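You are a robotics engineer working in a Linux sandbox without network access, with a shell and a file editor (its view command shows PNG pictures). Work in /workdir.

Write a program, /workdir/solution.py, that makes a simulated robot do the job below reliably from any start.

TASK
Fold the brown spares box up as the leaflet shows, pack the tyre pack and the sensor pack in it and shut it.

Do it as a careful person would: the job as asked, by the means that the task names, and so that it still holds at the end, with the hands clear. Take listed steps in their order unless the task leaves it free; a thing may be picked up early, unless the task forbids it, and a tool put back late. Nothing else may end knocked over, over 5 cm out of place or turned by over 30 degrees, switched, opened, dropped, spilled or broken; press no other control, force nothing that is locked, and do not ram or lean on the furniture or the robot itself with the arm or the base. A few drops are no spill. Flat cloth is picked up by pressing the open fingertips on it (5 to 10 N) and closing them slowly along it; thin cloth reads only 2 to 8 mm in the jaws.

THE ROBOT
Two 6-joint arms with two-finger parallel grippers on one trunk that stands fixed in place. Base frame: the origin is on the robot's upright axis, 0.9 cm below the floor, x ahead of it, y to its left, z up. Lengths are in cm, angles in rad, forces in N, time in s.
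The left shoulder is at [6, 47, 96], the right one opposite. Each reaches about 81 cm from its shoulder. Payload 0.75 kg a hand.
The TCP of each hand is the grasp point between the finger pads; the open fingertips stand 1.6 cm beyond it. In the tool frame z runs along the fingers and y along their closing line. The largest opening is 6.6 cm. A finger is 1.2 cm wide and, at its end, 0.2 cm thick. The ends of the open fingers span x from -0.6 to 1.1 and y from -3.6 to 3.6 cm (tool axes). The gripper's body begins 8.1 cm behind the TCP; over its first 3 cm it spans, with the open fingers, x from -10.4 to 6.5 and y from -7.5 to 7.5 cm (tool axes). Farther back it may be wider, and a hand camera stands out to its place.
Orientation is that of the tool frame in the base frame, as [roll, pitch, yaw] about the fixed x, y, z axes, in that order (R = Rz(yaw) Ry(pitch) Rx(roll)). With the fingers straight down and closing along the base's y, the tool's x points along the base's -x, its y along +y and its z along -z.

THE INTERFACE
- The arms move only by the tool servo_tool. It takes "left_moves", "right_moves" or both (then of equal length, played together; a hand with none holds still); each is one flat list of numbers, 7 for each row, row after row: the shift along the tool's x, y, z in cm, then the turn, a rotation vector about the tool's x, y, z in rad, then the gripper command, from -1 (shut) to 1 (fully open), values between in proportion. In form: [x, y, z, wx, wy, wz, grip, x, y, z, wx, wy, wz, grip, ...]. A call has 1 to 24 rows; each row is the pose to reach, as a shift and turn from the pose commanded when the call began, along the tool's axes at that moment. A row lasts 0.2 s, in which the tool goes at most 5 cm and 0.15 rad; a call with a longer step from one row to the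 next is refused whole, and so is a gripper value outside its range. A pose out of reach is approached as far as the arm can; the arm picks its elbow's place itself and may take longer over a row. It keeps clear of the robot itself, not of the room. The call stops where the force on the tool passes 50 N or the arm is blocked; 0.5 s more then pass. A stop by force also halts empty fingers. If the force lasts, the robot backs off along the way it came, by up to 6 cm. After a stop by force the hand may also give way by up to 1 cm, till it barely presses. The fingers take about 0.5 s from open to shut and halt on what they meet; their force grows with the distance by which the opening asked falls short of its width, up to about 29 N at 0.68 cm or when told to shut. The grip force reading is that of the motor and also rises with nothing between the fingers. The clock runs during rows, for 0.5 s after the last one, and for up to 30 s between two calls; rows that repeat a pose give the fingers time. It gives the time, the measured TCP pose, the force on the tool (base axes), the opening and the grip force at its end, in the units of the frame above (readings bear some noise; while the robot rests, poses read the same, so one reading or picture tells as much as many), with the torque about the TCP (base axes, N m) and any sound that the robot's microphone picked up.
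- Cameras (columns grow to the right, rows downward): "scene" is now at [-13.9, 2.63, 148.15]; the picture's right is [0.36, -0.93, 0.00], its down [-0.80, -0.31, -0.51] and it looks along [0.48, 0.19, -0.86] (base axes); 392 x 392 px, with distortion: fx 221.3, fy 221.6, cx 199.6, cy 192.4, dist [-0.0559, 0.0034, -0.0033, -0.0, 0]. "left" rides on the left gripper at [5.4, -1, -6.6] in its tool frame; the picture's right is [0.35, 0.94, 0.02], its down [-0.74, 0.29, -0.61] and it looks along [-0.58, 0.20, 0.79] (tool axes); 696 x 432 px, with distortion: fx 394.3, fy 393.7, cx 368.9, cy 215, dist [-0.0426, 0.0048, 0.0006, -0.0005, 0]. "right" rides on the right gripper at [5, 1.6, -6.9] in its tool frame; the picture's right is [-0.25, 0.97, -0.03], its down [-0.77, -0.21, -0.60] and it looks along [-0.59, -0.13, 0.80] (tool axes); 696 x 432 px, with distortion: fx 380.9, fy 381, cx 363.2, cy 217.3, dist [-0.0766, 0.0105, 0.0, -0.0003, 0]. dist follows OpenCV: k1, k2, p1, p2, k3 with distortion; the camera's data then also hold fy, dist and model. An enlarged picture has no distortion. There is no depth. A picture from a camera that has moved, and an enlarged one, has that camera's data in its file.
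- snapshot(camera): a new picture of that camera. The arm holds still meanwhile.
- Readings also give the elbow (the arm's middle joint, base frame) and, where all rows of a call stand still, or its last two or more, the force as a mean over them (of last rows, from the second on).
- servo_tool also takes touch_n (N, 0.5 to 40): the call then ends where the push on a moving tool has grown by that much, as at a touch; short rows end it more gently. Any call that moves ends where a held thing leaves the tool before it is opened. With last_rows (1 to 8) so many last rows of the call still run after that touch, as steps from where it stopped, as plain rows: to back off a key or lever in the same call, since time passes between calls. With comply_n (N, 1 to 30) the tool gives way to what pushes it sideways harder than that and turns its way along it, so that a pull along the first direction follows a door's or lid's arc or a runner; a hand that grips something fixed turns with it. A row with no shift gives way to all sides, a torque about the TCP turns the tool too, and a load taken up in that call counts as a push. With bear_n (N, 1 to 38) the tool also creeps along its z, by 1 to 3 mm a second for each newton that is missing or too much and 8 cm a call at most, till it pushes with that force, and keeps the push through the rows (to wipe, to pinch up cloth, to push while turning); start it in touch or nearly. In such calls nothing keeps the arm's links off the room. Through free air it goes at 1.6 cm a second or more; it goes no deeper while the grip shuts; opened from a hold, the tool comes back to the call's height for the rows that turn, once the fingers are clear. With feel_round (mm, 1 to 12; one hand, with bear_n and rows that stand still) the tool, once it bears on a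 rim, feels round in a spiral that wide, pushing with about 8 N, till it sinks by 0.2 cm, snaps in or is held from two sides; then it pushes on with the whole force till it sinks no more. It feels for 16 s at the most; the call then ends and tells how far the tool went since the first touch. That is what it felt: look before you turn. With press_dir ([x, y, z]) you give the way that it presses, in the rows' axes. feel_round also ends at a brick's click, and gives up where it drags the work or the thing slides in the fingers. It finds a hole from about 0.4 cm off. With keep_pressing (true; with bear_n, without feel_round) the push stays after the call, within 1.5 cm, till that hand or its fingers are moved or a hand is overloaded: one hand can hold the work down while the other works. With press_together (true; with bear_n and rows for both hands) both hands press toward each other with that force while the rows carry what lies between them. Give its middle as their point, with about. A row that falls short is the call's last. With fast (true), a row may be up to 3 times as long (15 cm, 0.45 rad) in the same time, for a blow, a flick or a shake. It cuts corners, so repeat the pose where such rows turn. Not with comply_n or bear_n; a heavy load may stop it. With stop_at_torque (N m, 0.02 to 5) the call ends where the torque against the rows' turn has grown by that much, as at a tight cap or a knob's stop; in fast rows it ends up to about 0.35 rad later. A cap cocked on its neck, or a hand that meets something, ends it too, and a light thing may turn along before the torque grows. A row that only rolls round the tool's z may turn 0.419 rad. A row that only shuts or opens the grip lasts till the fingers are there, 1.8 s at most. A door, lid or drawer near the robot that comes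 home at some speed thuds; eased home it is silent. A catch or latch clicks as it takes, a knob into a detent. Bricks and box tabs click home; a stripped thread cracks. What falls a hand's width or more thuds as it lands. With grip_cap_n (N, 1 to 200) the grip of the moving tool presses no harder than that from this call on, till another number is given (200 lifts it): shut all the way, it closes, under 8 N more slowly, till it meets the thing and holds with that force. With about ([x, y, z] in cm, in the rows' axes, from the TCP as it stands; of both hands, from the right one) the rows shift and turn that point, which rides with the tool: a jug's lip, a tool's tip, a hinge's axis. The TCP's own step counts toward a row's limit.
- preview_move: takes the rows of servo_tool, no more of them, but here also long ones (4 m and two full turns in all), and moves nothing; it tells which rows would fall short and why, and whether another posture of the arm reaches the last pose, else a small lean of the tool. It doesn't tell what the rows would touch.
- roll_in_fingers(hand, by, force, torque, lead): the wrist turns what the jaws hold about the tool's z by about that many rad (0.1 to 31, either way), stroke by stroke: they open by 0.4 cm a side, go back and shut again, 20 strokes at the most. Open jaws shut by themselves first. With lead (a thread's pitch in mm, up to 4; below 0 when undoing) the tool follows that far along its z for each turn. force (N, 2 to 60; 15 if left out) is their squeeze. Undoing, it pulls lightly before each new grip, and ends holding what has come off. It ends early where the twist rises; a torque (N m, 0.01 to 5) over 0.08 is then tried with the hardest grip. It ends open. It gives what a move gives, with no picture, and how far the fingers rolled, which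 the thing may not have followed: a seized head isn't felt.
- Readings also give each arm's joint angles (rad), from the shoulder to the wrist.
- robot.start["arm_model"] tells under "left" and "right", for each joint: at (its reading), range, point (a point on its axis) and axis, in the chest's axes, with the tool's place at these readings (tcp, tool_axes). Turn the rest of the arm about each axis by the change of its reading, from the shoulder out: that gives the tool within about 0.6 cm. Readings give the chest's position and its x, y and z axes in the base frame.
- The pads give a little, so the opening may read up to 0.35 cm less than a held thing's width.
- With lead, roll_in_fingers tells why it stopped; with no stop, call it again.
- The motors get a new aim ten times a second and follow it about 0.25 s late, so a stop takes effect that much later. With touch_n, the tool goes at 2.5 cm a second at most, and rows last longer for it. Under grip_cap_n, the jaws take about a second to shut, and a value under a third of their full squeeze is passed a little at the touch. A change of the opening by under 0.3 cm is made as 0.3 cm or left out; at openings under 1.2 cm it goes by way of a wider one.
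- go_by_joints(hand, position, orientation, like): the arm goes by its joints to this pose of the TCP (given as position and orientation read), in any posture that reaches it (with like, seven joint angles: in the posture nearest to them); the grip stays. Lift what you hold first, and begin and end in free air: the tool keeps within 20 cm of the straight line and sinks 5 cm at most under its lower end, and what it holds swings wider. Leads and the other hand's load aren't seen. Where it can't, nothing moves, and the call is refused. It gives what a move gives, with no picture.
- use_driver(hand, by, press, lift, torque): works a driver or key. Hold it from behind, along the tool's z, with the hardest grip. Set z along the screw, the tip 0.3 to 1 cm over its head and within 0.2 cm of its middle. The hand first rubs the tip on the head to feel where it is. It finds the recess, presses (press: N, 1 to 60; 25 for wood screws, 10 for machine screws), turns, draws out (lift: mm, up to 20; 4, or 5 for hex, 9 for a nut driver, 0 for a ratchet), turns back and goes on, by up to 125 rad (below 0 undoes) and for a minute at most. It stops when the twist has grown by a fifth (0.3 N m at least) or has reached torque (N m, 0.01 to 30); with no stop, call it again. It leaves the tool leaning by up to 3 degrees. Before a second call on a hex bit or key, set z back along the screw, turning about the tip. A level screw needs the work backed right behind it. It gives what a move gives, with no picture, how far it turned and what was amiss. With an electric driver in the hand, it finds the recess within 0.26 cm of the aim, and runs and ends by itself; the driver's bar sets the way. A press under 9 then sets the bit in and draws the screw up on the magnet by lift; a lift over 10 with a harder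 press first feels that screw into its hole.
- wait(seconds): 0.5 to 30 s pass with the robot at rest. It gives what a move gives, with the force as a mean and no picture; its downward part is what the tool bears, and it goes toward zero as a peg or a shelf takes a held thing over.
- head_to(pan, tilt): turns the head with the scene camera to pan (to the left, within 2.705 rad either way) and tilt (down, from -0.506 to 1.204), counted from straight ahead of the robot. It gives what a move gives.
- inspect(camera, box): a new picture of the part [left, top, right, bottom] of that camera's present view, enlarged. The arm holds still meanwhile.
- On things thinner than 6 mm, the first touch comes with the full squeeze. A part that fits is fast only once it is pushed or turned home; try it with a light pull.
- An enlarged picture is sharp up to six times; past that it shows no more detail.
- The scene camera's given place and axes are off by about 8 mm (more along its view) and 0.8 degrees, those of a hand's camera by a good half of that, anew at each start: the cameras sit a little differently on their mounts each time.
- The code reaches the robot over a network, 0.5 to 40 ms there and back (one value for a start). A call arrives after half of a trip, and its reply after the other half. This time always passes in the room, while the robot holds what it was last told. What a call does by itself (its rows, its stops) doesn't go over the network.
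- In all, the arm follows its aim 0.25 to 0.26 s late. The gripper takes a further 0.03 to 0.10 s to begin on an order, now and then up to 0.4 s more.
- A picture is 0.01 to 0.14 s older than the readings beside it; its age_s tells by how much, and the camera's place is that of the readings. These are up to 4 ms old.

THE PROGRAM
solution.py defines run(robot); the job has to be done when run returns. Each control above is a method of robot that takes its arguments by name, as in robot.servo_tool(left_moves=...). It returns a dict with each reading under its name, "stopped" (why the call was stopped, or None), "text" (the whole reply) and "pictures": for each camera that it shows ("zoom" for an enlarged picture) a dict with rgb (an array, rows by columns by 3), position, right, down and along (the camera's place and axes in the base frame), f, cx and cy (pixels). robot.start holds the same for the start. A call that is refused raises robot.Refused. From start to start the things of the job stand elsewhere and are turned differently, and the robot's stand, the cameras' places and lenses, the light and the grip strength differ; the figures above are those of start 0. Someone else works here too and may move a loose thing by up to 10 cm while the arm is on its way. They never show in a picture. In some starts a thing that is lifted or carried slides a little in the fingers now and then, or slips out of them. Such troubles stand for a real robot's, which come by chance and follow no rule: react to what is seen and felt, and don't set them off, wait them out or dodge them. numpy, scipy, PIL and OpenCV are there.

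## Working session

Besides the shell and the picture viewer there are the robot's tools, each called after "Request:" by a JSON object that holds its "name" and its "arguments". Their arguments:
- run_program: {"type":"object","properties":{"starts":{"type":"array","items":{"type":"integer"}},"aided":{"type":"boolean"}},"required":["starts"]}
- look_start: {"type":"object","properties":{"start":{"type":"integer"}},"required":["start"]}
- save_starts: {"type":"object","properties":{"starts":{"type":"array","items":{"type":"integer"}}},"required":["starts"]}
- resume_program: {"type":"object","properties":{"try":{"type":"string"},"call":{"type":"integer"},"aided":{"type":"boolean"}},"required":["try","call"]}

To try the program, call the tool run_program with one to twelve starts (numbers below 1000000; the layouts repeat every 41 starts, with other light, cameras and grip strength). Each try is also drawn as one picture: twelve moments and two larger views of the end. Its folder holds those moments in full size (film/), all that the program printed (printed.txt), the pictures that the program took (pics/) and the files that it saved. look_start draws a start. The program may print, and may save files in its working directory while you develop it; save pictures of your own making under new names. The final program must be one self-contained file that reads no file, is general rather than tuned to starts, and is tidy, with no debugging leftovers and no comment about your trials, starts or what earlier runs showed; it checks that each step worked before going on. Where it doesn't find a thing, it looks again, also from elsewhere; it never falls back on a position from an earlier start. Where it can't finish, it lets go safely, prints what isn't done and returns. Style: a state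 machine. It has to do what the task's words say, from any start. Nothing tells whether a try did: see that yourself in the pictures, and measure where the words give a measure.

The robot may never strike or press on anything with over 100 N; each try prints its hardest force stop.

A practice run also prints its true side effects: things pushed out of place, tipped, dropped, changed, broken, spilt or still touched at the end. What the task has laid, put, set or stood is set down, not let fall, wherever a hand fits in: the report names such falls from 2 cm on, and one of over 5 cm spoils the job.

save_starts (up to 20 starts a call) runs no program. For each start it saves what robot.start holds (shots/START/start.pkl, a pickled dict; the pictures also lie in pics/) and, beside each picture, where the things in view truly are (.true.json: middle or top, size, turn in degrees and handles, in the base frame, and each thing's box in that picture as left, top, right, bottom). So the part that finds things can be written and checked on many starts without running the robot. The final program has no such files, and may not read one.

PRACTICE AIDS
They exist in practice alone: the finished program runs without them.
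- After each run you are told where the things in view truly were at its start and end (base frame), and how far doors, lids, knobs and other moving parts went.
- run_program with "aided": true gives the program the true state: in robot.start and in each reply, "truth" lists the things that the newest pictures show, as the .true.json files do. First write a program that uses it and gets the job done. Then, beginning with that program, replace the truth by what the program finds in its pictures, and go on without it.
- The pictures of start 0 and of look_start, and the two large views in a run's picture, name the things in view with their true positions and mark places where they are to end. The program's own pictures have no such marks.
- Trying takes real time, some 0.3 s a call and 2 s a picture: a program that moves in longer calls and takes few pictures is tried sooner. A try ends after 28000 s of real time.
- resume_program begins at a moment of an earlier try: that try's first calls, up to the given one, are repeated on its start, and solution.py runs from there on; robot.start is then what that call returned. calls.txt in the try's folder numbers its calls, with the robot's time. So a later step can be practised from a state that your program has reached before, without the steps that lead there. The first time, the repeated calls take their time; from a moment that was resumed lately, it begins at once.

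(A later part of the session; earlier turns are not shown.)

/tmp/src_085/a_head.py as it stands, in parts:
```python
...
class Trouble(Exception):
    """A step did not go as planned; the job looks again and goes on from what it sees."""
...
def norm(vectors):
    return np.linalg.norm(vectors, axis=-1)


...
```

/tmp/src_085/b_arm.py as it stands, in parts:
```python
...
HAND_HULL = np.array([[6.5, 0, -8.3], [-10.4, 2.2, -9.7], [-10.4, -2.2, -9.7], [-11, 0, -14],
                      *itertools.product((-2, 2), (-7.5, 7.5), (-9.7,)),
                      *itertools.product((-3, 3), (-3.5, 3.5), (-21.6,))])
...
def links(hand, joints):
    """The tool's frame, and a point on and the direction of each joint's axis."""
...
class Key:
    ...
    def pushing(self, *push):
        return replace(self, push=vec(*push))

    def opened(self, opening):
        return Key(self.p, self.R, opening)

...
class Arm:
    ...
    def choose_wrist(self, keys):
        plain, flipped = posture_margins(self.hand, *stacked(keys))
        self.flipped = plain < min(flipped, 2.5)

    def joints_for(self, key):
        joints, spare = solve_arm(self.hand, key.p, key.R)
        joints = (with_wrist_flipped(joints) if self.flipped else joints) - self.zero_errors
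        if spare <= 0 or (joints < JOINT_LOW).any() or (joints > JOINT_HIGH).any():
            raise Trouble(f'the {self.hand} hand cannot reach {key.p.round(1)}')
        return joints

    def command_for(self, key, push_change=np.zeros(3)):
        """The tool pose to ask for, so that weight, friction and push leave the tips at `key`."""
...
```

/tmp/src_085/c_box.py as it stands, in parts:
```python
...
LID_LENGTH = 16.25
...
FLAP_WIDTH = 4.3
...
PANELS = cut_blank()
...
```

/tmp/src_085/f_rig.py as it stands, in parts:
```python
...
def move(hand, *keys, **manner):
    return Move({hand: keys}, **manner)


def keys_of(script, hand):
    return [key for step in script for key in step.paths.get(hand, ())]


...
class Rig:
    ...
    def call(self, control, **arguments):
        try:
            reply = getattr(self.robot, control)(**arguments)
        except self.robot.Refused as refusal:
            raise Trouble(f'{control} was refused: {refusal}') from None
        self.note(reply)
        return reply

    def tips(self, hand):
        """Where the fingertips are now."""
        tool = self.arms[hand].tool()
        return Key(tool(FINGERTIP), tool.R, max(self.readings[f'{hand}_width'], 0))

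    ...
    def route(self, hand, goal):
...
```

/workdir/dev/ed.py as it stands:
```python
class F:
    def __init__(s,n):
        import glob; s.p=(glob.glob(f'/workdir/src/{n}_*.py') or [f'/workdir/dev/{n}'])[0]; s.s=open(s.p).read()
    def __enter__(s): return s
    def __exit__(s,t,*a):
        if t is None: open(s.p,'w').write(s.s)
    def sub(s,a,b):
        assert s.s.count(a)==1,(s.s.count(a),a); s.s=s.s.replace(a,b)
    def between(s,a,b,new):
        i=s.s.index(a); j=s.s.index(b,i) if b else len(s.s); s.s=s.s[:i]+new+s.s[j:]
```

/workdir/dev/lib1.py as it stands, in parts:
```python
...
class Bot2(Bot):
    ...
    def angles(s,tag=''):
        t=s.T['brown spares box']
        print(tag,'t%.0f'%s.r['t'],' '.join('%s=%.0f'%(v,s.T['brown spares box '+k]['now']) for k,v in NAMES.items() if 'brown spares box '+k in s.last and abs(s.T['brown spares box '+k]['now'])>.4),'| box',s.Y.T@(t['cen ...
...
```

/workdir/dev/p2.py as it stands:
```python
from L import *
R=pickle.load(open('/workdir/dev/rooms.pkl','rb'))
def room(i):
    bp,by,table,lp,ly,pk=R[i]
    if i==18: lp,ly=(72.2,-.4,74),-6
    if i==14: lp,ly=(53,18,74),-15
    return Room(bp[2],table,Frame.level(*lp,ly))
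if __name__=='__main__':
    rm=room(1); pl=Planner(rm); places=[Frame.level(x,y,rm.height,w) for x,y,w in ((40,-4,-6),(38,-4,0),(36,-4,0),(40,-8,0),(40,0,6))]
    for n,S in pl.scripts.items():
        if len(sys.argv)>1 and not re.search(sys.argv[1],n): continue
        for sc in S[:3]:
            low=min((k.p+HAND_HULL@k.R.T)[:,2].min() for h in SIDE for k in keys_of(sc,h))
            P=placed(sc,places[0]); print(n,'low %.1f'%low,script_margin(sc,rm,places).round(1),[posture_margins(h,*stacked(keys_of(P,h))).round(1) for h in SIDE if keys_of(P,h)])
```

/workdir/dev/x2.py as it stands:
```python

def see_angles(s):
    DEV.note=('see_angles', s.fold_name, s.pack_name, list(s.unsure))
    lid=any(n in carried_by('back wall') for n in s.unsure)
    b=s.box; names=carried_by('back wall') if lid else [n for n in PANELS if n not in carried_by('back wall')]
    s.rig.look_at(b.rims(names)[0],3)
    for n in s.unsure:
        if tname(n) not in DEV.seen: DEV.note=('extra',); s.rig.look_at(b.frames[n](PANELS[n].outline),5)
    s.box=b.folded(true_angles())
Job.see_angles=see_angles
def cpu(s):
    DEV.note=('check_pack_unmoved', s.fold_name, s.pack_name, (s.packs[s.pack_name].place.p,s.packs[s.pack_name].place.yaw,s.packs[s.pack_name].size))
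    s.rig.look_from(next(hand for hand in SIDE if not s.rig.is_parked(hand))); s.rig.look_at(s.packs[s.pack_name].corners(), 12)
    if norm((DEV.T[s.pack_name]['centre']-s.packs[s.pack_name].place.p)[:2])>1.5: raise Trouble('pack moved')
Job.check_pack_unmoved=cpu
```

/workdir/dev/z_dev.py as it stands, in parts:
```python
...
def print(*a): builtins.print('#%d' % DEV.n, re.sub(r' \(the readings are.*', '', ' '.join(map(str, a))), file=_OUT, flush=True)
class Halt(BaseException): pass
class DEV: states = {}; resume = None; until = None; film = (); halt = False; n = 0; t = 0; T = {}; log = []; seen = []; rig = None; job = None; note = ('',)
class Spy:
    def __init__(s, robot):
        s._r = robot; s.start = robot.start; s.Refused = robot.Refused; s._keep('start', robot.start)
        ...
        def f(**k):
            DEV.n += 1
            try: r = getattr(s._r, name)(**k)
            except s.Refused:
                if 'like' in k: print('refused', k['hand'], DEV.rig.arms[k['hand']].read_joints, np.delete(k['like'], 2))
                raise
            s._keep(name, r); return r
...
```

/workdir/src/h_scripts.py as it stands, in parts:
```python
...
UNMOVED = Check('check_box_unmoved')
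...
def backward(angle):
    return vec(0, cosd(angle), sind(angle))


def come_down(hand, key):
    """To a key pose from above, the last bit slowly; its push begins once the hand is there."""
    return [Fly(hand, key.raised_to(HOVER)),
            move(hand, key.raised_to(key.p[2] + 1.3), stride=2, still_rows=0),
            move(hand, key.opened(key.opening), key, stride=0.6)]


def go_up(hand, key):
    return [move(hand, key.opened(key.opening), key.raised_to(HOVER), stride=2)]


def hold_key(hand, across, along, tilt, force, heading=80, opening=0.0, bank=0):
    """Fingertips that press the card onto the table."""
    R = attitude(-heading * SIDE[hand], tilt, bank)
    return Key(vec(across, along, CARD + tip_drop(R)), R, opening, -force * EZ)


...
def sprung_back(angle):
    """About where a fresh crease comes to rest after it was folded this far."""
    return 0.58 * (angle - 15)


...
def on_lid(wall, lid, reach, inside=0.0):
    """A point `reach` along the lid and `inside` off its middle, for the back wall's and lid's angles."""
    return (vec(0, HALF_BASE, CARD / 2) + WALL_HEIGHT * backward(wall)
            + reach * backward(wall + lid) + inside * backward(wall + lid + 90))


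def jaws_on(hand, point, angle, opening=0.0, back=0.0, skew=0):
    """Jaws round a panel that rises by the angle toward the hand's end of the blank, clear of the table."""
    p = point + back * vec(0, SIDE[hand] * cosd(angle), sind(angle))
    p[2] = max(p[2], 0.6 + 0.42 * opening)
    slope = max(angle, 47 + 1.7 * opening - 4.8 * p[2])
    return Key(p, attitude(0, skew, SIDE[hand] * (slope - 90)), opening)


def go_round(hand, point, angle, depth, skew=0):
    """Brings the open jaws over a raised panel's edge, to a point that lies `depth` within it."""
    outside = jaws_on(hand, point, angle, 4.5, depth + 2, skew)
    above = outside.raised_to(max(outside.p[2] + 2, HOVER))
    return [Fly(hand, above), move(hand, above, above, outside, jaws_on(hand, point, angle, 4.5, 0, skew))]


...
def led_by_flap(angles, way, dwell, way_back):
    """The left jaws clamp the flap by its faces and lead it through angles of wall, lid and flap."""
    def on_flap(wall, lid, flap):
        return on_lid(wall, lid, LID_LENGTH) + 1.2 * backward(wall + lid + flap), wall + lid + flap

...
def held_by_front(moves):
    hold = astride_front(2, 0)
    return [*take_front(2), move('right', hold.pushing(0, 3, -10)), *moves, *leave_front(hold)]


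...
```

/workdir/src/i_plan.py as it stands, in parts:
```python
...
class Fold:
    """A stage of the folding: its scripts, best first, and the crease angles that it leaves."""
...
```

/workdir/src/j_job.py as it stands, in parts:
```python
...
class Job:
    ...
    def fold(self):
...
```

View /tmp/a.png

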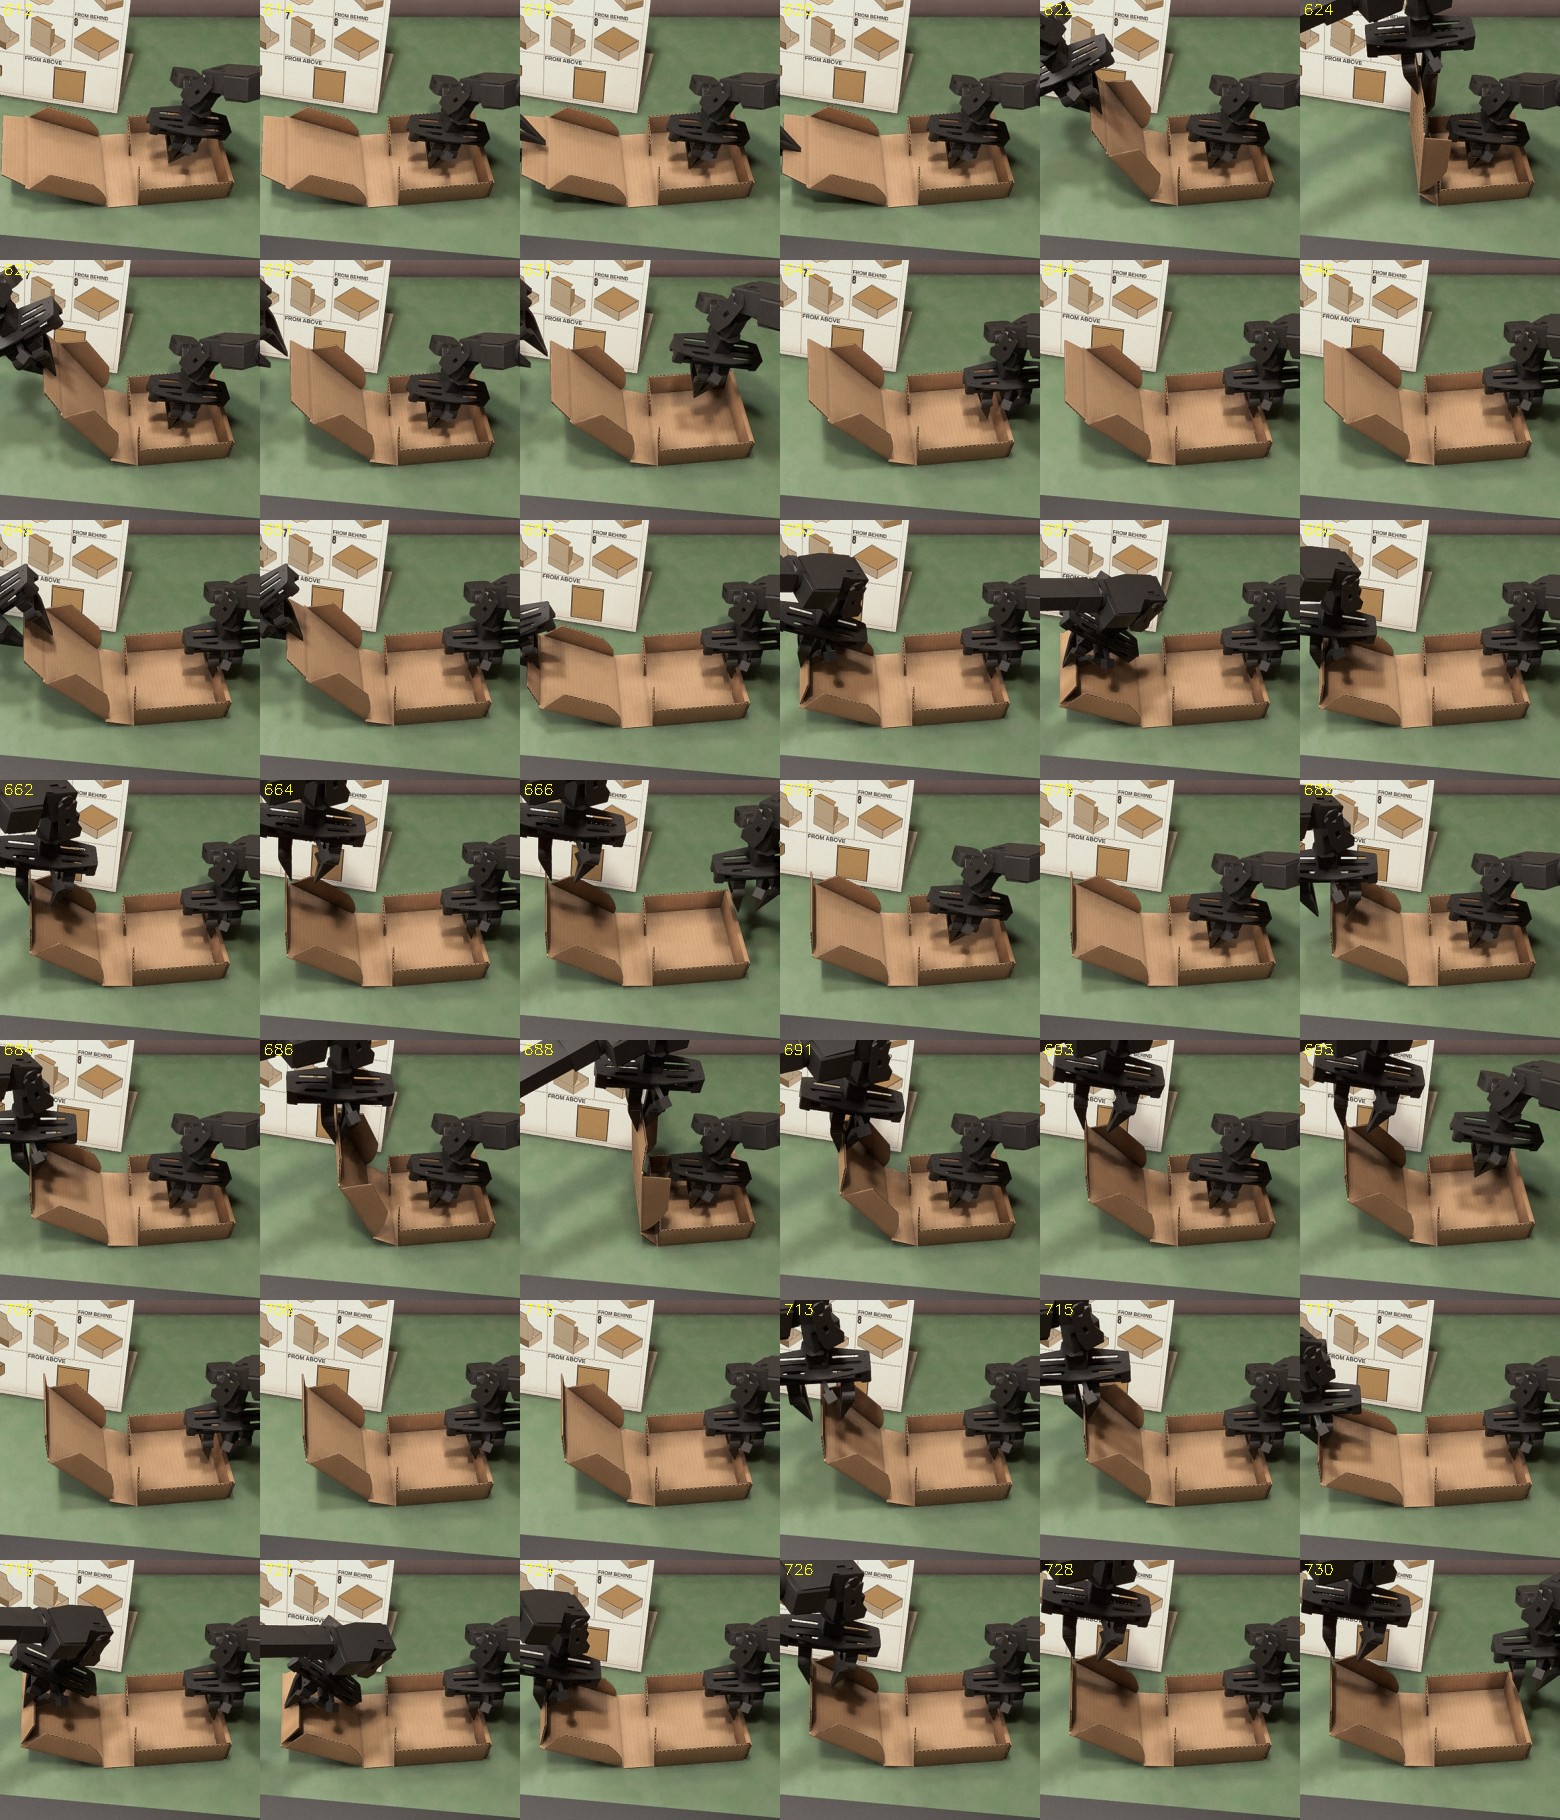

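```bash
cd /workdir && cat > /tmp/e.py <<'EOF'
import sys; sys.path.insert(0,'/workdir/dev')
from ed import F
with F('h') as f:
    f.between('def led_by_flap','def ear_scripts','''def on_flap(wall, lid, flap):
    """Where the jaws clamp the flap, and the angle by which it rises."""
    return on_lid(wall, lid, LID_LENGTH) + 1.2 * backward(wall + lid + flap), wall + lid + flap


def flap_scripts(angles, top=112, dwell=0.5):
    """Clamps the flap by its faces and turns it over."""
    def clamping(fold, opening=0.0, back=0.0):
        return jaws_on('left', *on_flap(0, 24, fold), opening, back)

    now, rest = angles['flap'], sprung_back(top)
    yield held_by_front([
        *go_round('left', *on_flap(angles['back wall'], angles['lid'], now), FLAP_WIDTH - 1),
        move('left', clamping(now, 2.5), clamping(now, 1.3), clamping(now), still_rows=3),
        move('left', *map(clamping, np.linspace(now, top, 8)), dwell=dwell),
        move('left', clamping((top + rest) / 2), clamping(rest), *[clamping(rest, 3)] * 3,
             clamping(rest, 3, 7))])


def back_lift_scripts(angles, pull=7, dwell=8):
    """Draws the back wall up by the flap. Without the pull, only the lid's softer crease would fold."""
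    now, lid, flap = (angles[name] for name in ('back wall', 'lid', 'flap'))
    hold = hold_key('right', 0, -0.5, 0, 20, 0, bank=20)
    for top, skew in itertools.product((78, 70), (40, 50)):
        def clamping(wall, opening=0.0, back=0.0, force=0.0):
            return jaws_on('left', *on_flap(wall, lid, flap - 0.15 * wall), opening, back, skew).pushing(
                *force * backward(wall + lid))

        rest = sprung_back(top)
        yield [*come_down('right', hold), UNMOVED,
               *go_round('left', *on_flap(now, lid, flap), FLAP_WIDTH - 1, skew),
               move('left', clamping(now, 1.3), clamping(now), still_rows=3),
               move('left', *(clamping(wall, force=pull) for wall in np.linspace(now, top, 9)), dwell=dwell),
               move('left', *map(clamping, np.linspace(top - 10, rest, 4)), *[clamping(rest, 3.5)] * 3,
                    clamping(rest, 3.5, 6)),
               *go_up('right', hold)]


''')
with F('i') as f:
    f.between("    folds['back wall lift']","    folds['shut']","""    folds['flap'] = Fold(flap_scripts, {'flap': 57, 'lid': 24})
    folds['back wall lift'] = Fold(back_lift_scripts, {'back wall': 36, 'lid': 24, 'flap': 55})
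""")
with F('j') as f:
    f.sub("'front wall lift', 'back wall lift']","'front wall lift', 'flap', 'back wall lift']")
EOF
python3 /tmp/e.py; cd dev; sed -i 's/S\[:3\]/S[:6]/' p2.py; python3 p2.py 'back wall|flap|shut'
cat > /tmp/t.py <<'EOF'
import sys; sys.path.insert(0,'/workdir/dev')
from L import *
a={**dict.fromkeys(PANELS,0),'lid':25,'flap':57}
for sc in back_lift_scripts(a):
    L_=np.concatenate([k.p+np.r_[HAND_HULL,[[0,0,-25]]]@k.R.T for k in keys_of(sc,'left')]); k=keys_of(sc,'right')[3]; R_=k.p+np.r_[HAND_HULL,[[0,0,-25]]]@k.R.T
    d=norm(L_[:,None]-R_); i,j=np.unravel_index(d.argmin(),d.shape); print(d.min(),L_[i],R_[j])
EOF
python3 /tmp/t.py
```

```text
flap low 3.5 [7.3 9.1 8.7 5.4 6.9] [array([  7.3, -23.8]), array([11. , -4.2])]
back wall lift low 6.9 [-2.3 -3.  -2.4 -7.3 -2.3] [array([-2.3, -5.1]), array([8.1, 2.9])]
back wall lift low 6.9 [ 0.9  0.1  0.6 -4.3  1. ] [array([0.9, 0.7]), array([8.1, 2.9])]
back wall lift low 6.9 [ 1.5  0.7  1.3 -3.7  2.2] [array([ 1.5, -0.6]), array([8.1, 2.9])]
back wall lift low 6.9 [ 4.   2.1  1.7 -2.2  1. ] [array([0.9, 4. ]), array([8.1, 2.9])]
shut low 1.5 [5.2 6.2 4.7 6.8 2. ] [array([6.9, 7. ]), array([  4.6, -24.2])]
2.532960534820999 [-4.7  -2.72 21.92] [-3.   -4.6  21.86]
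3.713818273956917 [-0.75 -8.16 27.39] [-0.   -9.05 23.86]
2.1062213566185264 [-4.7  -3.38 21.62] [-3.   -4.6  21.86]
3.7972259867611626 [-6.15 -2.64 21.03] [-3.   -4.6  21.86]
```

```bash
cd /workdir && cat > /tmp/e.py <<'EOF'
import sys; sys.path.insert(0,'/workdir/dev')
from ed import F
with F('h') as f:
    f.between('def on_flap','def ear_scripts','''def led_by_flap(angles, way, dwell, way_back, pull=7):
    """The left jaws clamp the flap by its faces and lead it through angles of back wall, lid and flap.

    They pull along the lid, so that the back wall rises rather than the lid's softer crease folds.
    """
    def on_flap(wall, lid, flap):
        return on_lid(wall, lid, LID_LENGTH) + 1.2 * backward(wall + lid + flap), wall + lid + flap

    def clamping(station, opening=0.0, back=0.0):
        return jaws_on('left', *on_flap(*station), opening, back)

    def leading(*stations):
        return [clamping(station).pushing(*pull * backward(station[:2].sum()))
                for a, b in zip(stations, stations[1:]) for station in np.linspace(a, b, 7)[1:]]

    now, rest = [angles[name] for name in ('back wall', 'lid', 'flap')], way_back[-1]
    return [*go_round('left', *on_flap(*now), FLAP_WIDTH - 1),
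            move('left', clamping(now, 2.5), clamping(now, 1.3), clamping(now), still_rows=3),
            move('left', *leading(now, *way), dwell=dwell),
            move('left', *leading(way[-1], *way_back), clamping(rest), clamping(rest),
                 *[clamping(rest, 3.5)] * 3, clamping(rest, 3.5, 6))]


def back_lift_scripts(angles, dwell=12):
    hold = hold_key('right', 0, 1, 0, 20, 0, bank=15)
    for top in (72, 65):
        yield [*come_down('right', hold), UNMOVED,
               *led_by_flap(angles, [(top, 22, angles['flap'])], dwell, [(sprung_back(top), 26, angles['flap'])]),
               *go_up('right', hold)]


def flap_scripts(angles, top=114, dwell=0.5):
    rest = sprung_back(top)
    yield held_by_front(led_by_flap(angles, [(18, 8, angles['flap'] + 40), (18, 8, top)], dwell,
                                    [(20, 12, rest + 20), (22, 20, rest)]))


''')
with F('i') as f:
    f.between("    folds['flap']","    folds['shut']","""    folds['back wall lift'] = Fold(back_lift_scripts, {'back wall': 32, 'lid': 28})
    folds['flap'] = Fold(flap_scripts, {'back wall': 24, 'lid': 22, 'flap': 57})
""")
with F('j') as f:
    f.sub("'front wall lift', 'flap', 'back wall lift']","'front wall lift', 'back wall lift']")
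    f.sub("""        if panel != name:
""","""        if panel == 'back wall' and angles['flap'] > 30:
            return True
        if panel != name:
""")
EOF
python3 /tmp/e.py; cat dev/x4.py; dev/rs 086_start6 673 "DEV.halt=True; DEV.film=['shut']; DEV.below=30; DEV.rows=5; DEV.view=[[-12,-14,0],[12,22,15]]; DEV.until=lambda s:s.tries[s.fold_name]>0; Job.is_packed=lambda s,n:True" x2.py
```

```text
Job.packs_outside=lambda s:{}
Planner.place_for=lambda s,n,b:b.place
/workdir/runs/086_start6
```

Request:
{"name": "resume_program", "arguments": {"try": "086_start6", "call": 144, "aided": true}}

```text
start 6: the program ran to its end; ended at 180 s after 6 calls; force stops 0; side effects: none; picture: runs/087_start6/film.png
truly, at the start (base frame, cm): brown spares box middle [31.9, 16.6, 74.8], turned -5.0 degrees; tyre pack middle [42.4, -17.1, 75.6], turned -90.0 degrees; brown spares box inside top [32.0, 16.7, 74.9], turned -5.0 degrees; sensor pack middle [30.7, -13.5, 75.6], turned -113.0 degrees; brown spares box inner wall middle [30.4, -0.6, 74.8], turned to -0.0 degrees (shut 90.0, open 0.0); brown spares box wall top middle [30.6, 2.3, 74.8], turned to -0.0 degrees (shut 90.0, open 0.0); brown spares box front wall middle [30.9, 5.3, 74.8], turned to -0.0 degrees (shut 90.0, open 0.0); brown spares box right front ear middle [42.2, 4.3, 74.8], turned to -0.0 degrees (shut 90.0, open 0.0); brown spares box back wall middle [33.0, 27.8, 74.8], turned to -0.0 degrees (shut 90.0, open 0.0); brown spares box right side middle [43.2, 15.5, 74.8], turned to -0.0 degrees (shut 90.0, open 0.0); brown spares box right back ear middle [44.2, 26.7, 74.8], turned to 0.0 degrees (shut 90.0, open 0.0); brown spares box left side middle [20.7, 17.6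, 74.8], turned to -0.0 degrees (shut 90.0, open 0.0); brown spares box left back ear middle [21.7, 28.8, 74.8], turned to 0.0 degrees (shut 90.0, open 0.0); brown spares box lid middle [34.0, 38.6, 74.8], turned to 0.0 degrees (shut 90.0, open 0.0); brown spares box right lid wing middle [44.2, 38.0, 74.8], turned to 0.0 degrees (shut 90.0, open 0.0); spares box leaflet middle [64.4, 26.1, 87.9], turned -96.0 degrees
truly, at the end (base frame, cm): brown spares box middle [31.9, 1.6, 74.8], turned -1.0 degrees; tyre pack middle [47.2, -23.4, 75.6], turned -115.0 degrees; brown spares box inside top [31.9, 1.8, 74.9], turned -1.0 degrees; sensor pack middle [39.1, -33.4, 75.6], turned -121.0 degrees; brown spares box lid flap middle [32.6, 34.1, 74.8], turned to 0.0 degrees (shut 90.0, open 0.0); brown spares box lid middle [32.4, 23.7, 74.8], turned to 0.0 degrees (shut 90.0, open 0.0); brown spares box left lid wing middle [22.1, 24.3, 74.8], turned to 0.0 degrees (shut 90.0, open 0.0); brown spares box right lid wing middle [42.6, 23.8, 74.8], turned to 0.0 degrees (shut 90.0, open 0.0); brown spares box inner wall middle [31.4, -15.7, 74.8], turned to -0.0 degrees (shut 90.0, open 0.0); spares box leaflet middle [64.4, 26.1, 87.9], turned -96.0 degrees; brown spares box back wall middle [32.1, 12.9, 74.8], turned to -0.0 degrees (shut 90.0, open 0.0); brown spares box wall top middle [31.5, -12.7, 74.8], turned to -0.0 degrees (shut 90.0, open 0.0)
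truly, parts that move: brown spares box inner wall turns from 90 (shut) to 0 (open) degrees: -0 at the start, -0 to -0 on the way, -0 at the end; brown spares box wall top turns from 90 (shut) to 0 (open) degrees: -0 at the start, -0 to -0 on the way, -0 at the end; brown spares box front wall turns from 90 (shut) to 0 (open) degrees: -0 at the start, -0 to 0.1 on the way, 0.1 at the end; brown spares box right front ear turns from 90 (shut) to 0 (open) degrees: -0 at the start, -0 to -0 on the way, 0 at the end; brown spares box back wall turns from 90 (shut) to 0 (open) degrees: -0 at the start, -0 to -0 on the way, -0 at the end; brown spares box right side turns from 90 (shut) to 0 (open) degrees: -0 at the start, -0 to -0 on the way, 0 at the end; brown spares box right back ear turns from 90 (shut) to 0 (open) degrees: 0 at the start, 0 to 0 on the way, 0 at the end; brown spares box left side turns from 90 (shut) to 0 (open) degrees: -0 at the start, -0 to -0 on the way, 0 at the end
```

Request:
{"name": "resume_program", "arguments": {"try": "086_start6", "call": 673, "aided": true}}

```text
start 6: the program ran to its end; ended at 1053 s after 7 calls; force stops 0; side effects: none; picture: runs/088_start6/film.png
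truly, at the start (base frame, cm): brown spares box middle [31.9, 16.6, 74.8], turned -5.0 degrees; tyre pack middle [42.4, -17.1, 75.6], turned -90.0 degrees; brown spares box inside top [32.0, 16.7, 74.9], turned -5.0 degrees; sensor pack middle [30.7, -13.5, 75.6], turned -113.0 degrees; brown spares box inner wall middle [30.4, -0.6, 74.8], turned to -0.0 degrees (shut 90.0, open 0.0); brown spares box wall top middle [30.6, 2.3, 74.8], turned to -0.0 degrees (shut 90.0, open 0.0); brown spares box front wall middle [30.9, 5.3, 74.8], turned to -0.0 degrees (shut 90.0, open 0.0); brown spares box right front ear middle [42.2, 4.3, 74.8], turned to -0.0 degrees (shut 90.0, open 0.0); brown spares box back wall middle [33.0, 27.8, 74.8], turned to -0.0 degrees (shut 90.0, open 0.0); brown spares box right side middle [43.2, 15.5, 74.8], turned to -0.0 degrees (shut 90.0, open 0.0); brown spares box right back ear middle [44.2, 26.7, 74.8], turned to 0.0 degrees (shut 90.0, open 0.0); brown spares box left side middle [20.7, 17.6, 74.8], turned to -0.0 degrees (shut 90.0, open 0.0); brown spares box left back ear middle [21.7, 28.8, 74.8], turned to 0.0 degrees (shut 90.0, open 0.0); brown spares box lid middle [34.0, 38.6, 74.8], turned to 0.0 degrees (shut 90.0, open 0.0); brown spares box right lid wing middle [44.2, 38.0, 74.8], turned to 0.0 degrees (shut 90.0, open 0.0); spares box leaflet middle [64.4, 26.1, 87.9], turned -96.0 degrees
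truly, at the end (base frame, cm): brown spares box middle [40.3, -5.4, 74.8], turned 11.0 degrees; brown spares box inside top [40.2, -5.3, 74.9], turned 11.0 degrees; sensor pack middle [27.7, -37.9, 75.6], turned -104.0 degrees; brown spares box wall top middle [41.9, -13.6, 80.1], turned to 90.5 degrees (shut 90.0, open 0.0); brown spares box front wall middle [42.0, -14.0, 77.5], turned to 89.5 degrees (shut 90.0, open 0.0); brown spares box inner wall middle [41.8, -13.3, 77.5], turned to 88.7 degrees (shut 90.0, open 0.0); brown spares box left side middle [31.8, -7.1, 77.5], turned to 90.0 degrees (shut 90.0, open 0.0); brown spares box right side middle [48.8, -3.8, 77.5], turned to 89.7 degrees (shut 90.0, open 0.0); brown spares box left back ear middle [33.1, 1.2, 77.4], turned to 97.3 degrees (shut 90.0, open 0.0); brown spares box right back ear middle [44.3, 4.0, 77.5], turned to 87.3 degrees (shut 90.0, open 0.0); brown spares box back wall middle [38.1, 5.6, 75.2], turned to 8.7 degrees (shut 90.0, open 0.0); brown spares box lid flap middle [35.3, 20.0, 88.5], turned to 53.5 degrees (shut 90.0, open 0.0); brown spares box left lid wing middle [28.8, 11.6, 82.7], turned to 97.2 degrees (shut 90.0, open 0.0); brown spares box right lid wing middle [44.5, 14.7, 82.7], turned to 96.0 degrees (shut 90.0, open 0.0); brown spares box lid middle [36.4, 14.2, 81.0], turned to 32.6 degrees (shut 90.0, open 0.0); spares box leaflet middle [64.4, 26.1, 87.9], turned -96.0 degrees
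truly, parts that move: brown spares box inner wall turns from 90 (shut) to 0 (open) degrees: -0 at the start, -0 to 89.1 on the way, 88.7 at the end; brown spares box wall top turns from 90 (shut) to 0 (open) degrees: -0 at the start, -0 to 92.2 on the way, 90.5 at the end; brown spares box front wall turns from 90 (shut) to 0 (open) degrees: -0 at the start, -0 to 89.9 on the way, 89.5 at the end; brown spares box right front ear turns from 90 (shut) to 0 (open) degrees: -0 at the start, -0 to -0 on the way, -0 at the end; brown spares box back wall turns from 90 (shut) to 0 (open) degrees: -0 at the start, -0.1 to 52.9 on the way, 8.7 at the end; brown spares box right side turns from 90 (shut) to 0 (open) degrees: -0 at the start, -0 to 89.8 on the way, 89.7 at the end; brown spares box right back ear turns from 90 (shut) to 0 (open) degrees: 0 at the start, 0 to 87.3 on the way, 87.3 at the end; brown spares box left side turns from 90 (shut) to 0 (open) degrees: -0 at the start, -0 to 90 on the way, 90 at the end
```

```bash
cd /workdir && dev/o; dev/f 088 8 200
```

```text
== 088_start6
#677 nS=90 fS=90 nB=97 fB=87 nF=90 fF=90 FW=90 WT=90 IW=89 nW=97 fW=96 FL=54 BW=9 LID=33 at 39.8 -5.3 12 > shut
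#679 refused left [-0.11 -0.32  2.13 -0.02  1.31 -0.16] [ 0.18 -0.22  2.38 -2.18 -0.96  1.32]
#679 fold: go_by_joints was refused: it found no way there; nothing moved
#680     moved[ 0.1 -0.  -0.4] r d[-0.1  0.1  0. ] F[-9 -2  2]
#680 sim 1053 real 12 cpu 7
1
```

View /tmp/a.png

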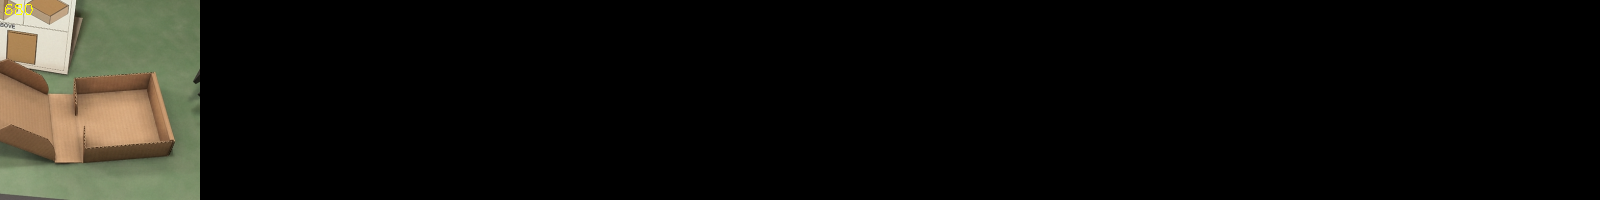

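```bash
cd /workdir && grep -h "refused left\|refused right" runs/*/out.txt | sort -u | head -20; cat > /tmp/t.py <<'EOF'
import sys; sys.path.insert(0,'/workdir/dev')
from L import *
import subprocess
for l in sorted(set(subprocess.getoutput('grep -h "refused left\|refused right" /workdir/runs/*/out.txt').split('\n'))):
    h=l.split()[2]; a,b=[np.array(x.split(),float) for x in re.findall(r'\[(.*?)\]',l)]
    P=np.array([links(h,q)[0].p for q in np.linspace(a,b,11)]); d=P[-1]-P[0]; t=np.clip((P-P[0])@d/(d@d),0,1)
    print(h,'dev %.1f'%norm(P-P[0]-t[:,None]*d).max(),'sink %.1f'%(min(P[0,2],P[-1,2])-P[:,2].min()),P[0],P[5],P[-1])
EOF
python3 /tmp/t.py; cat src/g_calib.py
```

```text
#161 refused left [ 0.9   0.8   0.93  0.03  1.32 -0.81] [ 1.04  0.09  2.5  -2.83  0.59 -0.77]
#22 refused left [ 1.44 -0.09  2.55 -1.43  0.72 -0.43] [ 1.06 -0.02  2.38  0.15  0.83 -0.15]
#679 refused left [-0.11 -0.32  2.13 -0.02  1.31 -0.16] [ 0.18 -0.22  2.38 -2.18 -0.96  1.32]
left dev 15.0 sink 0.2 [41.07  1.87 87.93] [48.29 13.75 95.1 ] [30.27 12.4  91.18]
left dev 4.8 sink 0.3 [22.89 18.74 90.28] [22.   25.36 85.83] [16.63 23.52 84.96]
left dev 18.7 sink 0.0 [31.64 50.22 99.27] [ 48.72  48.61 105.07] [31.71 28.66 95.75]
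# ---------------------------------------------------------------- calibration on the flat blank

VIEWS_PER_HAND = 10
ERROR_SPREAD = vec(1.5, 1.5, 1.5, 3, 3, 3, 0.4, 0.4, 0.6, 0.5, 0.5, 0.5)
POSE_SCATTER = vec(0.04, 0.04, 0.04, 0.1, 0.1, 0.1)


@dataclass
class Sighting:
    """A hand's camera as the blank shows it to stand, in the box frame, at the read joints."""
    hand: str
    joints: np.ndarray
    mount: Frame
    camera: Frame
    weight: np.ndarray


def viewpoints(hand, mount, place, room):
    """Safe poses that show the blank and tell the most about the arm's errors, as a short tour."""
    options = []
    for along, aside, tilt, roll, distance in itertools.product(
            (-14, -7, 0, 10, 22), (-35, -15, 0, 35), (5, 28, 50, 65), range(-150, 151, 50), (21, 28)):
        target = place(vec(0, along, 0))
        R = attitude(bearing(target - shoulder(hand)) + aside, tilt) @ turn(EZ, roll)
        gaze = R @ mount.R[:, 2]
        eye = target - distance * gaze
        key = Key(eye + R @ (FINGERTIP - mount.p), R)
        hull = np.r_[key.p + HAND_HULL @ R.T, [key.p]]
        if (gaze[2] < -0.62 and hull[:, 2].min() > room.height + 8 and key.p[0] > 24
                and room.off_leaflet(hull).min() > 6 and room.hand_margin(hand, *stacked([key])) > 2
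                and posture_margins(hand, *stacked([key]))[0] > 2.5):
            joints = solve_arm(hand, key.p, R)[0]
            _, points, axes = links(hand, joints)
            by_joint = np.r_[np.radians(np.cross(axes, eye - points)).T, axes.T]
            effect = np.c_[by_joint, np.kron(np.eye(2), R @ mount.R), np.eye(6)[:, [0, 1, 2, 5]]]
            options.append((key, joints, effect / POSE_SCATTER[:, None]))
    if len(options) < VIEWS_PER_HAND:
        raise Trouble(f'the {hand} hand cannot look at the blank')
    known, chosen = np.diag(np.r_[ERROR_SPREAD, 3, 3, 3, 3] ** -2.0), []
    for _ in range(VIEWS_PER_HAND):
        gains = np.linalg.slogdet([known + effect.T @ effect for *_, effect in options])[1]
        chosen.append(options.pop(gains.argmax()))
        known = known + chosen[-1][2].T @ chosen[-1][2]
    return [key for key, joints, _ in sorted(chosen, key=lambda option: option[1][5])]


def sight_blank(rig, hand, box):
    picture, mount = rig.look_from(hand)
    information = locate_camera(picture, box)
    rig.card_colours[hand] = card_colour(picture, box)
    spread = 4 * np.linalg.inv(information) + np.diag(POSE_SCATTER ** 2)
    return Sighting(hand, rig.arms[hand].read_joints, mount, box.place.inverse() @ picture.camera,
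                    np.linalg.cholesky(np.linalg.inv(spread)).T)


def adjust(sightings, place):
    """The arms' errors and the blank's place that explain the sightings, and each one's misfit."""
    def unpack(values):
        return (dict(zip(SIDE, values[4:].reshape(2, 12))),
                place.nudged(vec(*values[:3], 0, 0, values[3])))

    def misses(values):
        errors, blank = unpack(values)
        return np.array([s.weight @ (blank @ s.camera).change_to(
            (links(s.hand, s.joints + np.radians(errors[s.hand][:6]))[0] @ s.mount)
            .nudged(errors[s.hand][6:])) for s in sightings])

    spread = np.r_[5, 5, 5, 5, ERROR_SPREAD, ERROR_SPREAD]
    fit = least_squares(lambda values: np.r_[misses(values).ravel(), values / spread], np.zeros(28))
    return *unpack(fit.x), np.sqrt((misses(fit.x) ** 2).mean(1))


def calibrate_arms(rig, box):
    """Finds the errors of the arms' joints and cameras, and gives the blank's true place."""
    sightings = []
    for hand in SIDE:
        rig.play([Fly(hand, parked(hand)), move(hand, parked(hand).opened(FULL_OPENING))])
        for key in viewpoints(hand, rig.look_from(hand)[1], box.place, rig.room):
            try:
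                rig.fly(hand, key)
                rig.call('wait', seconds=0.5)
                sightings.append(sight_blank(rig, hand, box))
            except Trouble as trouble:
                print(f'one view is left out: {trouble}')
        rig.park()
    while min(sum(s.hand == hand for s in sightings) for hand in SIDE) >= 6:
        errors, place, misfits = adjust(sightings, box.place)
        if misfits.max() < 2.5:
            for hand, arm in rig.arms.items():
                arm.zero_errors, arm.camera_error = np.radians(errors[hand][:6]), errors[hand][6:]
            return box.at(place)
        del sightings[misfits.argmax()]
    raise Trouble('the views of the blank disagree')

/tmp/t.py:4: SyntaxWarning: invalid escape sequence '\|'
  for l in sorted(set(subprocess.getoutput('grep -h "refused left\|refused right" /workdir/runs/*/out.txt').split('\n'))):
```

```bash
cd /workdir && cat > /tmp/e.py <<'EOF'
import sys; sys.path.insert(0,'/workdir/dev')
from ed import F
with F('f') as f:
    f.between('    def fly(self','    def take_over','''    def hop(self, hand, joints, tool=None, splits=2):
        """Goes straight in joint angles; a way that is refused as a whole is tried in halves."""
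        tool = tool or links(hand, joints)[0]
        try:
            reply = self.call('go_by_joints', hand=hand, position=tool.p.tolist(),
                              orientation=Rotation.from_matrix(tool.R).as_euler('xyz').tolist(),
                              like=np.insert(joints, 2, 0).tolist())
        except Trouble:
            if not splits:
                raise
            self.hop(hand, (self.arms[hand].read_joints + joints) / 2, None, splits - 1)
            return self.hop(hand, joints, tool, splits - 1)
        if reply['stopped']:
            raise Trouble(reply['stopped'])

    def fly(self, hand, key, keys_to_come=()):
        arm = self.arms[hand]
        arm.choose_wrist([key, *keys_to_come])
        goal, arm.key = arm.joints_for(key), None
        for station in self.route(hand, goal):
            self.hop(hand, station)
        arm.aimed_joints = arm.read_joints
        tool = arm.command_for(key)
        self.hop(hand, goal, tool)
        arm.commanded, arm.key = tool, key.opened(self.tips(hand).opening)

''')
EOF
python3 /tmp/e.py; dev/rs 086_start6 673 "DEV.halt=True; DEV.film=['shut']; DEV.below=30; DEV.rows=5; DEV.view=[[-12,-14,0],[12,22,15]]; DEV.until=lambda s:s.tries[s.fold_name]>0; Job.is_packed=lambda s,n:True" x2.py
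```

```text
/workdir/runs/086_start6
```

Request:
{"name": "resume_program", "arguments": {"try": "086_start6", "call": 673, "aided": true}}

```text
start 6: the program ran to its end; ended at 1132 s after 105 calls; force stops 0; side effects: none; picture: runs/089_start6/film.png
truly, at the start (base frame, cm): brown spares box middle [31.9, 16.6, 74.8], turned -5.0 degrees; tyre pack middle [42.4, -17.1, 75.6], turned -90.0 degrees; brown spares box inside top [32.0, 16.7, 74.9], turned -5.0 degrees; sensor pack middle [30.7, -13.5, 75.6], turned -113.0 degrees; brown spares box inner wall middle [30.4, -0.6, 74.8], turned to -0.0 degrees (shut 90.0, open 0.0); brown spares box wall top middle [30.6, 2.3, 74.8], turned to -0.0 degrees (shut 90.0, open 0.0); brown spares box front wall middle [30.9, 5.3, 74.8], turned to -0.0 degrees (shut 90.0, open 0.0); brown spares box right front ear middle [42.2, 4.3, 74.8], turned to -0.0 degrees (shut 90.0, open 0.0); brown spares box back wall middle [33.0, 27.8, 74.8], turned to -0.0 degrees (shut 90.0, open 0.0); brown spares box right side middle [43.2, 15.5, 74.8], turned to -0.0 degrees (shut 90.0, open 0.0); brown spares box right back ear middle [44.2, 26.7, 74.8], turned to 0.0 degrees (shut 90.0, open 0.0); brown spares box left side middle [20.7, 17.6, 74.8], turned to -0.0 degrees (shut 90.0, open 0.0); brown spares box left back ear middle [21.7, 28.8, 74.8], turned to 0.0 degrees (shut 90.0, open 0.0); brown spares box lid middle [34.0, 38.6, 74.8], turned to 0.0 degrees (shut 90.0, open 0.0); brown spares box right lid wing middle [44.2, 38.0, 74.8], turned to 0.0 degrees (shut 90.0, open 0.0); spares box leaflet middle [64.4, 26.1, 87.9], turned -96.0 degrees
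truly, at the end (base frame, cm): brown spares box middle [45.8, -25.4, 74.8], turned 15.0 degrees; tyre pack middle [61.0, -32.8, 75.6], turned -159.0 degrees; brown spares box inside top [45.7, -25.3, 74.9], turned 15.0 degrees; sensor pack middle [27.7, -37.9, 75.6], turned -104.0 degrees; brown spares box left front ear middle [42.4, -35.0, 77.4], turned to 89.6 degrees (shut 90.0, open 0.0); brown spares box wall top middle [48.0, -33.5, 80.1], turned to 90.2 degrees (shut 90.0, open 0.0); brown spares box left side middle [37.4, -27.7, 77.5], turned to 90.0 degrees (shut 90.0, open 0.0); brown spares box front wall middle [48.0, -33.8, 77.5], turned to 89.5 degrees (shut 90.0, open 0.0); brown spares box inner wall middle [47.9, -33.1, 77.5], turned to 89.0 degrees (shut 90.0, open 0.0); brown spares box left back ear middle [38.2, -19.3, 77.4], turned to 97.1 degrees (shut 90.0, open 0.0); brown spares box right side middle [54.1, -23.2, 77.5], turned to 89.7 degrees (shut 90.0, open 0.0); brown spares box left lid wing middle [33.5, -10.4, 84.1], turned to 97.0 degrees (shut 90.0, open 0.0); spares box leaflet middle [64.4, 26.1, 87.9], turned -96.0 degrees; brown spares box back wall middle [42.9, -14.6, 75.6], turned to 17.4 degrees (shut 90.0, open 0.0); brown spares box right back ear middle [49.1, -15.8, 77.5], turned to 87.7 degrees (shut 90.0, open 0.0)
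truly, parts that move: brown spares box inner wall turns from 90 (shut) to 0 (open) degrees: -0 at the start, -0 to 89 on the way, 89 at the end; brown spares box wall top turns from 90 (shut) to 0 (open) degrees: -0 at the start, -0 to 90.5 on the way, 90.2 at the end; brown spares box front wall turns from 90 (shut) to 0 (open) degrees: -0 at the start, -0 to 89.5 on the way, 89.5 at the end; brown spares box right front ear turns from 90 (shut) to 0 (open) degrees: -0 at the start, -0 to -0 on the way, -0 at the end; brown spares box back wall turns from 90 (shut) to 0 (open) degrees: -0 at the start, -0 to 35.4 on the way, 17.4 at the end; brown spares box right side turns from 90 (shut) to 0 (open) degrees: -0 at the start, -0 to 89.7 on the way, 89.7 at the end; brown spares box right back ear turns from 90 (shut) to 0 (open) degrees: 0 at the start, 0 to 87.9 on the way, 87.7 at the end; brown spares box left side turns from 90 (shut) to 0 (open) degrees: -0 at the start, -0 to 90 on the way, 90 at the end
```

```bash
cd /workdir && dev/o; dev/f 089 8 200
```

```text
== 089_start6
#677 nS=90 fS=90 nB=97 fB=87 nF=90 fF=90 FW=90 WT=90 IW=89 nW=97 fW=96 FL=54 BW=9 LID=33 at 39.8 -5.3 12 > shut
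#682     moved[-0.   0.1 -0.4] r d[0.  0.2 0.2] F[-8 -2  6]
#684     l d[-0.2 10.   3.4] F[ 0 -2  5]
#686     l d[-0.2  1.5  0.6] F[-2  3  6]
#688     BW=11 l d[-0.  -0.1 -0. ] F[-2  3  7]
#690     BW=19 LID=52 l d[0.2 6.9 2.3] F[-1  3 -7]
#692     BW=30 LID=35 moved[ 0.1  0.6 -1.4] l d[0.1 1.4 0.1] F[-4  7  5]
#694     BW=32 moved[ 0.6  0.4 -0.4] l d[0.1 0.1 0.1] F[-4  8  5]
#697     BW=29 moved[ 0.8  0.  -0.4] l d[ 0.2  4.2 -1.7] F[ 0  4 -8]
#699     BW=26 LID=37 moved[1.6 0.4 7.6] l d[-0.2  0.7 -0.1] F[-4  9  4]
#701     moved[ 2.3 -0.4 12.6] l d[ 0.  -0.1  0.2] F[-5  9  3]
#703     moved[ 1.3 -1.8  0.6] r d[-0.1 -8.2 -6.1] F[10  1 -4]
#705     r d[ 0.1 -7.9  0.3] F[-10  -5  -1]
#707     r d[-0.1 -3.5  0.1] F[-9 -6 -2]
#709     r d[ 0.  -0.2  0. ] F[-14 -10  -2]
#711     r d[-0.  -0.2 -0.3] F[13  9 -3]
#713     r d[ 0.  -0.2 -0.3] F[14  9 -2]
#715     BW=18 LID=32 moved[  1.5 -20.7   3.6] l d[ 0.  -1.   6.1] F[ 5 -8 -6]
#717     l d[0.  2.5 3. ] F[-3  6  5]
#719     l d[-0.  -0.1  0.1] F[-3  7  6]
#721     l d[-0.3 -0.4  0.3] F[-3  5  1] r d[-0.5  0.4 -0.1] F[13  7 -2]
#723     l d[-0.3 -0.4  0.3] F[-2  5  1] r d[-0.5  0.8 -0.1] F[12  7 -2]
#725     r d[-0.4  0.7 -0.1] F[1 1 3]
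#727     r d[-0.3  0.8  0. ] F[3 2 3]
#729     r d[-0.4  0.9 -0. ] F[2 2 5]
#731     r d[-0.2  0.3  1. ] F[-11  -7   1]
#733     r d[-0.3 -0.1 -0.4] F[-11  -7   1]
#736     l d[ 0.  -1.5 -2.6] F[ 4 -5 -8]
#738     l d[-0.   0.1 -0.1] F[ 4 -6 -7]
#740     r d[-0.1 -0.1 -0.2] F[ 0 -1 -7]
#778 BW=17 at 45.4 -25.2 16 > shift 45 -16 18
#778 sim 1131 real 102 cpu 10
29
```

```bash
cd /workdir && dev/f 089 6 260 2:20
```

```text
18
```

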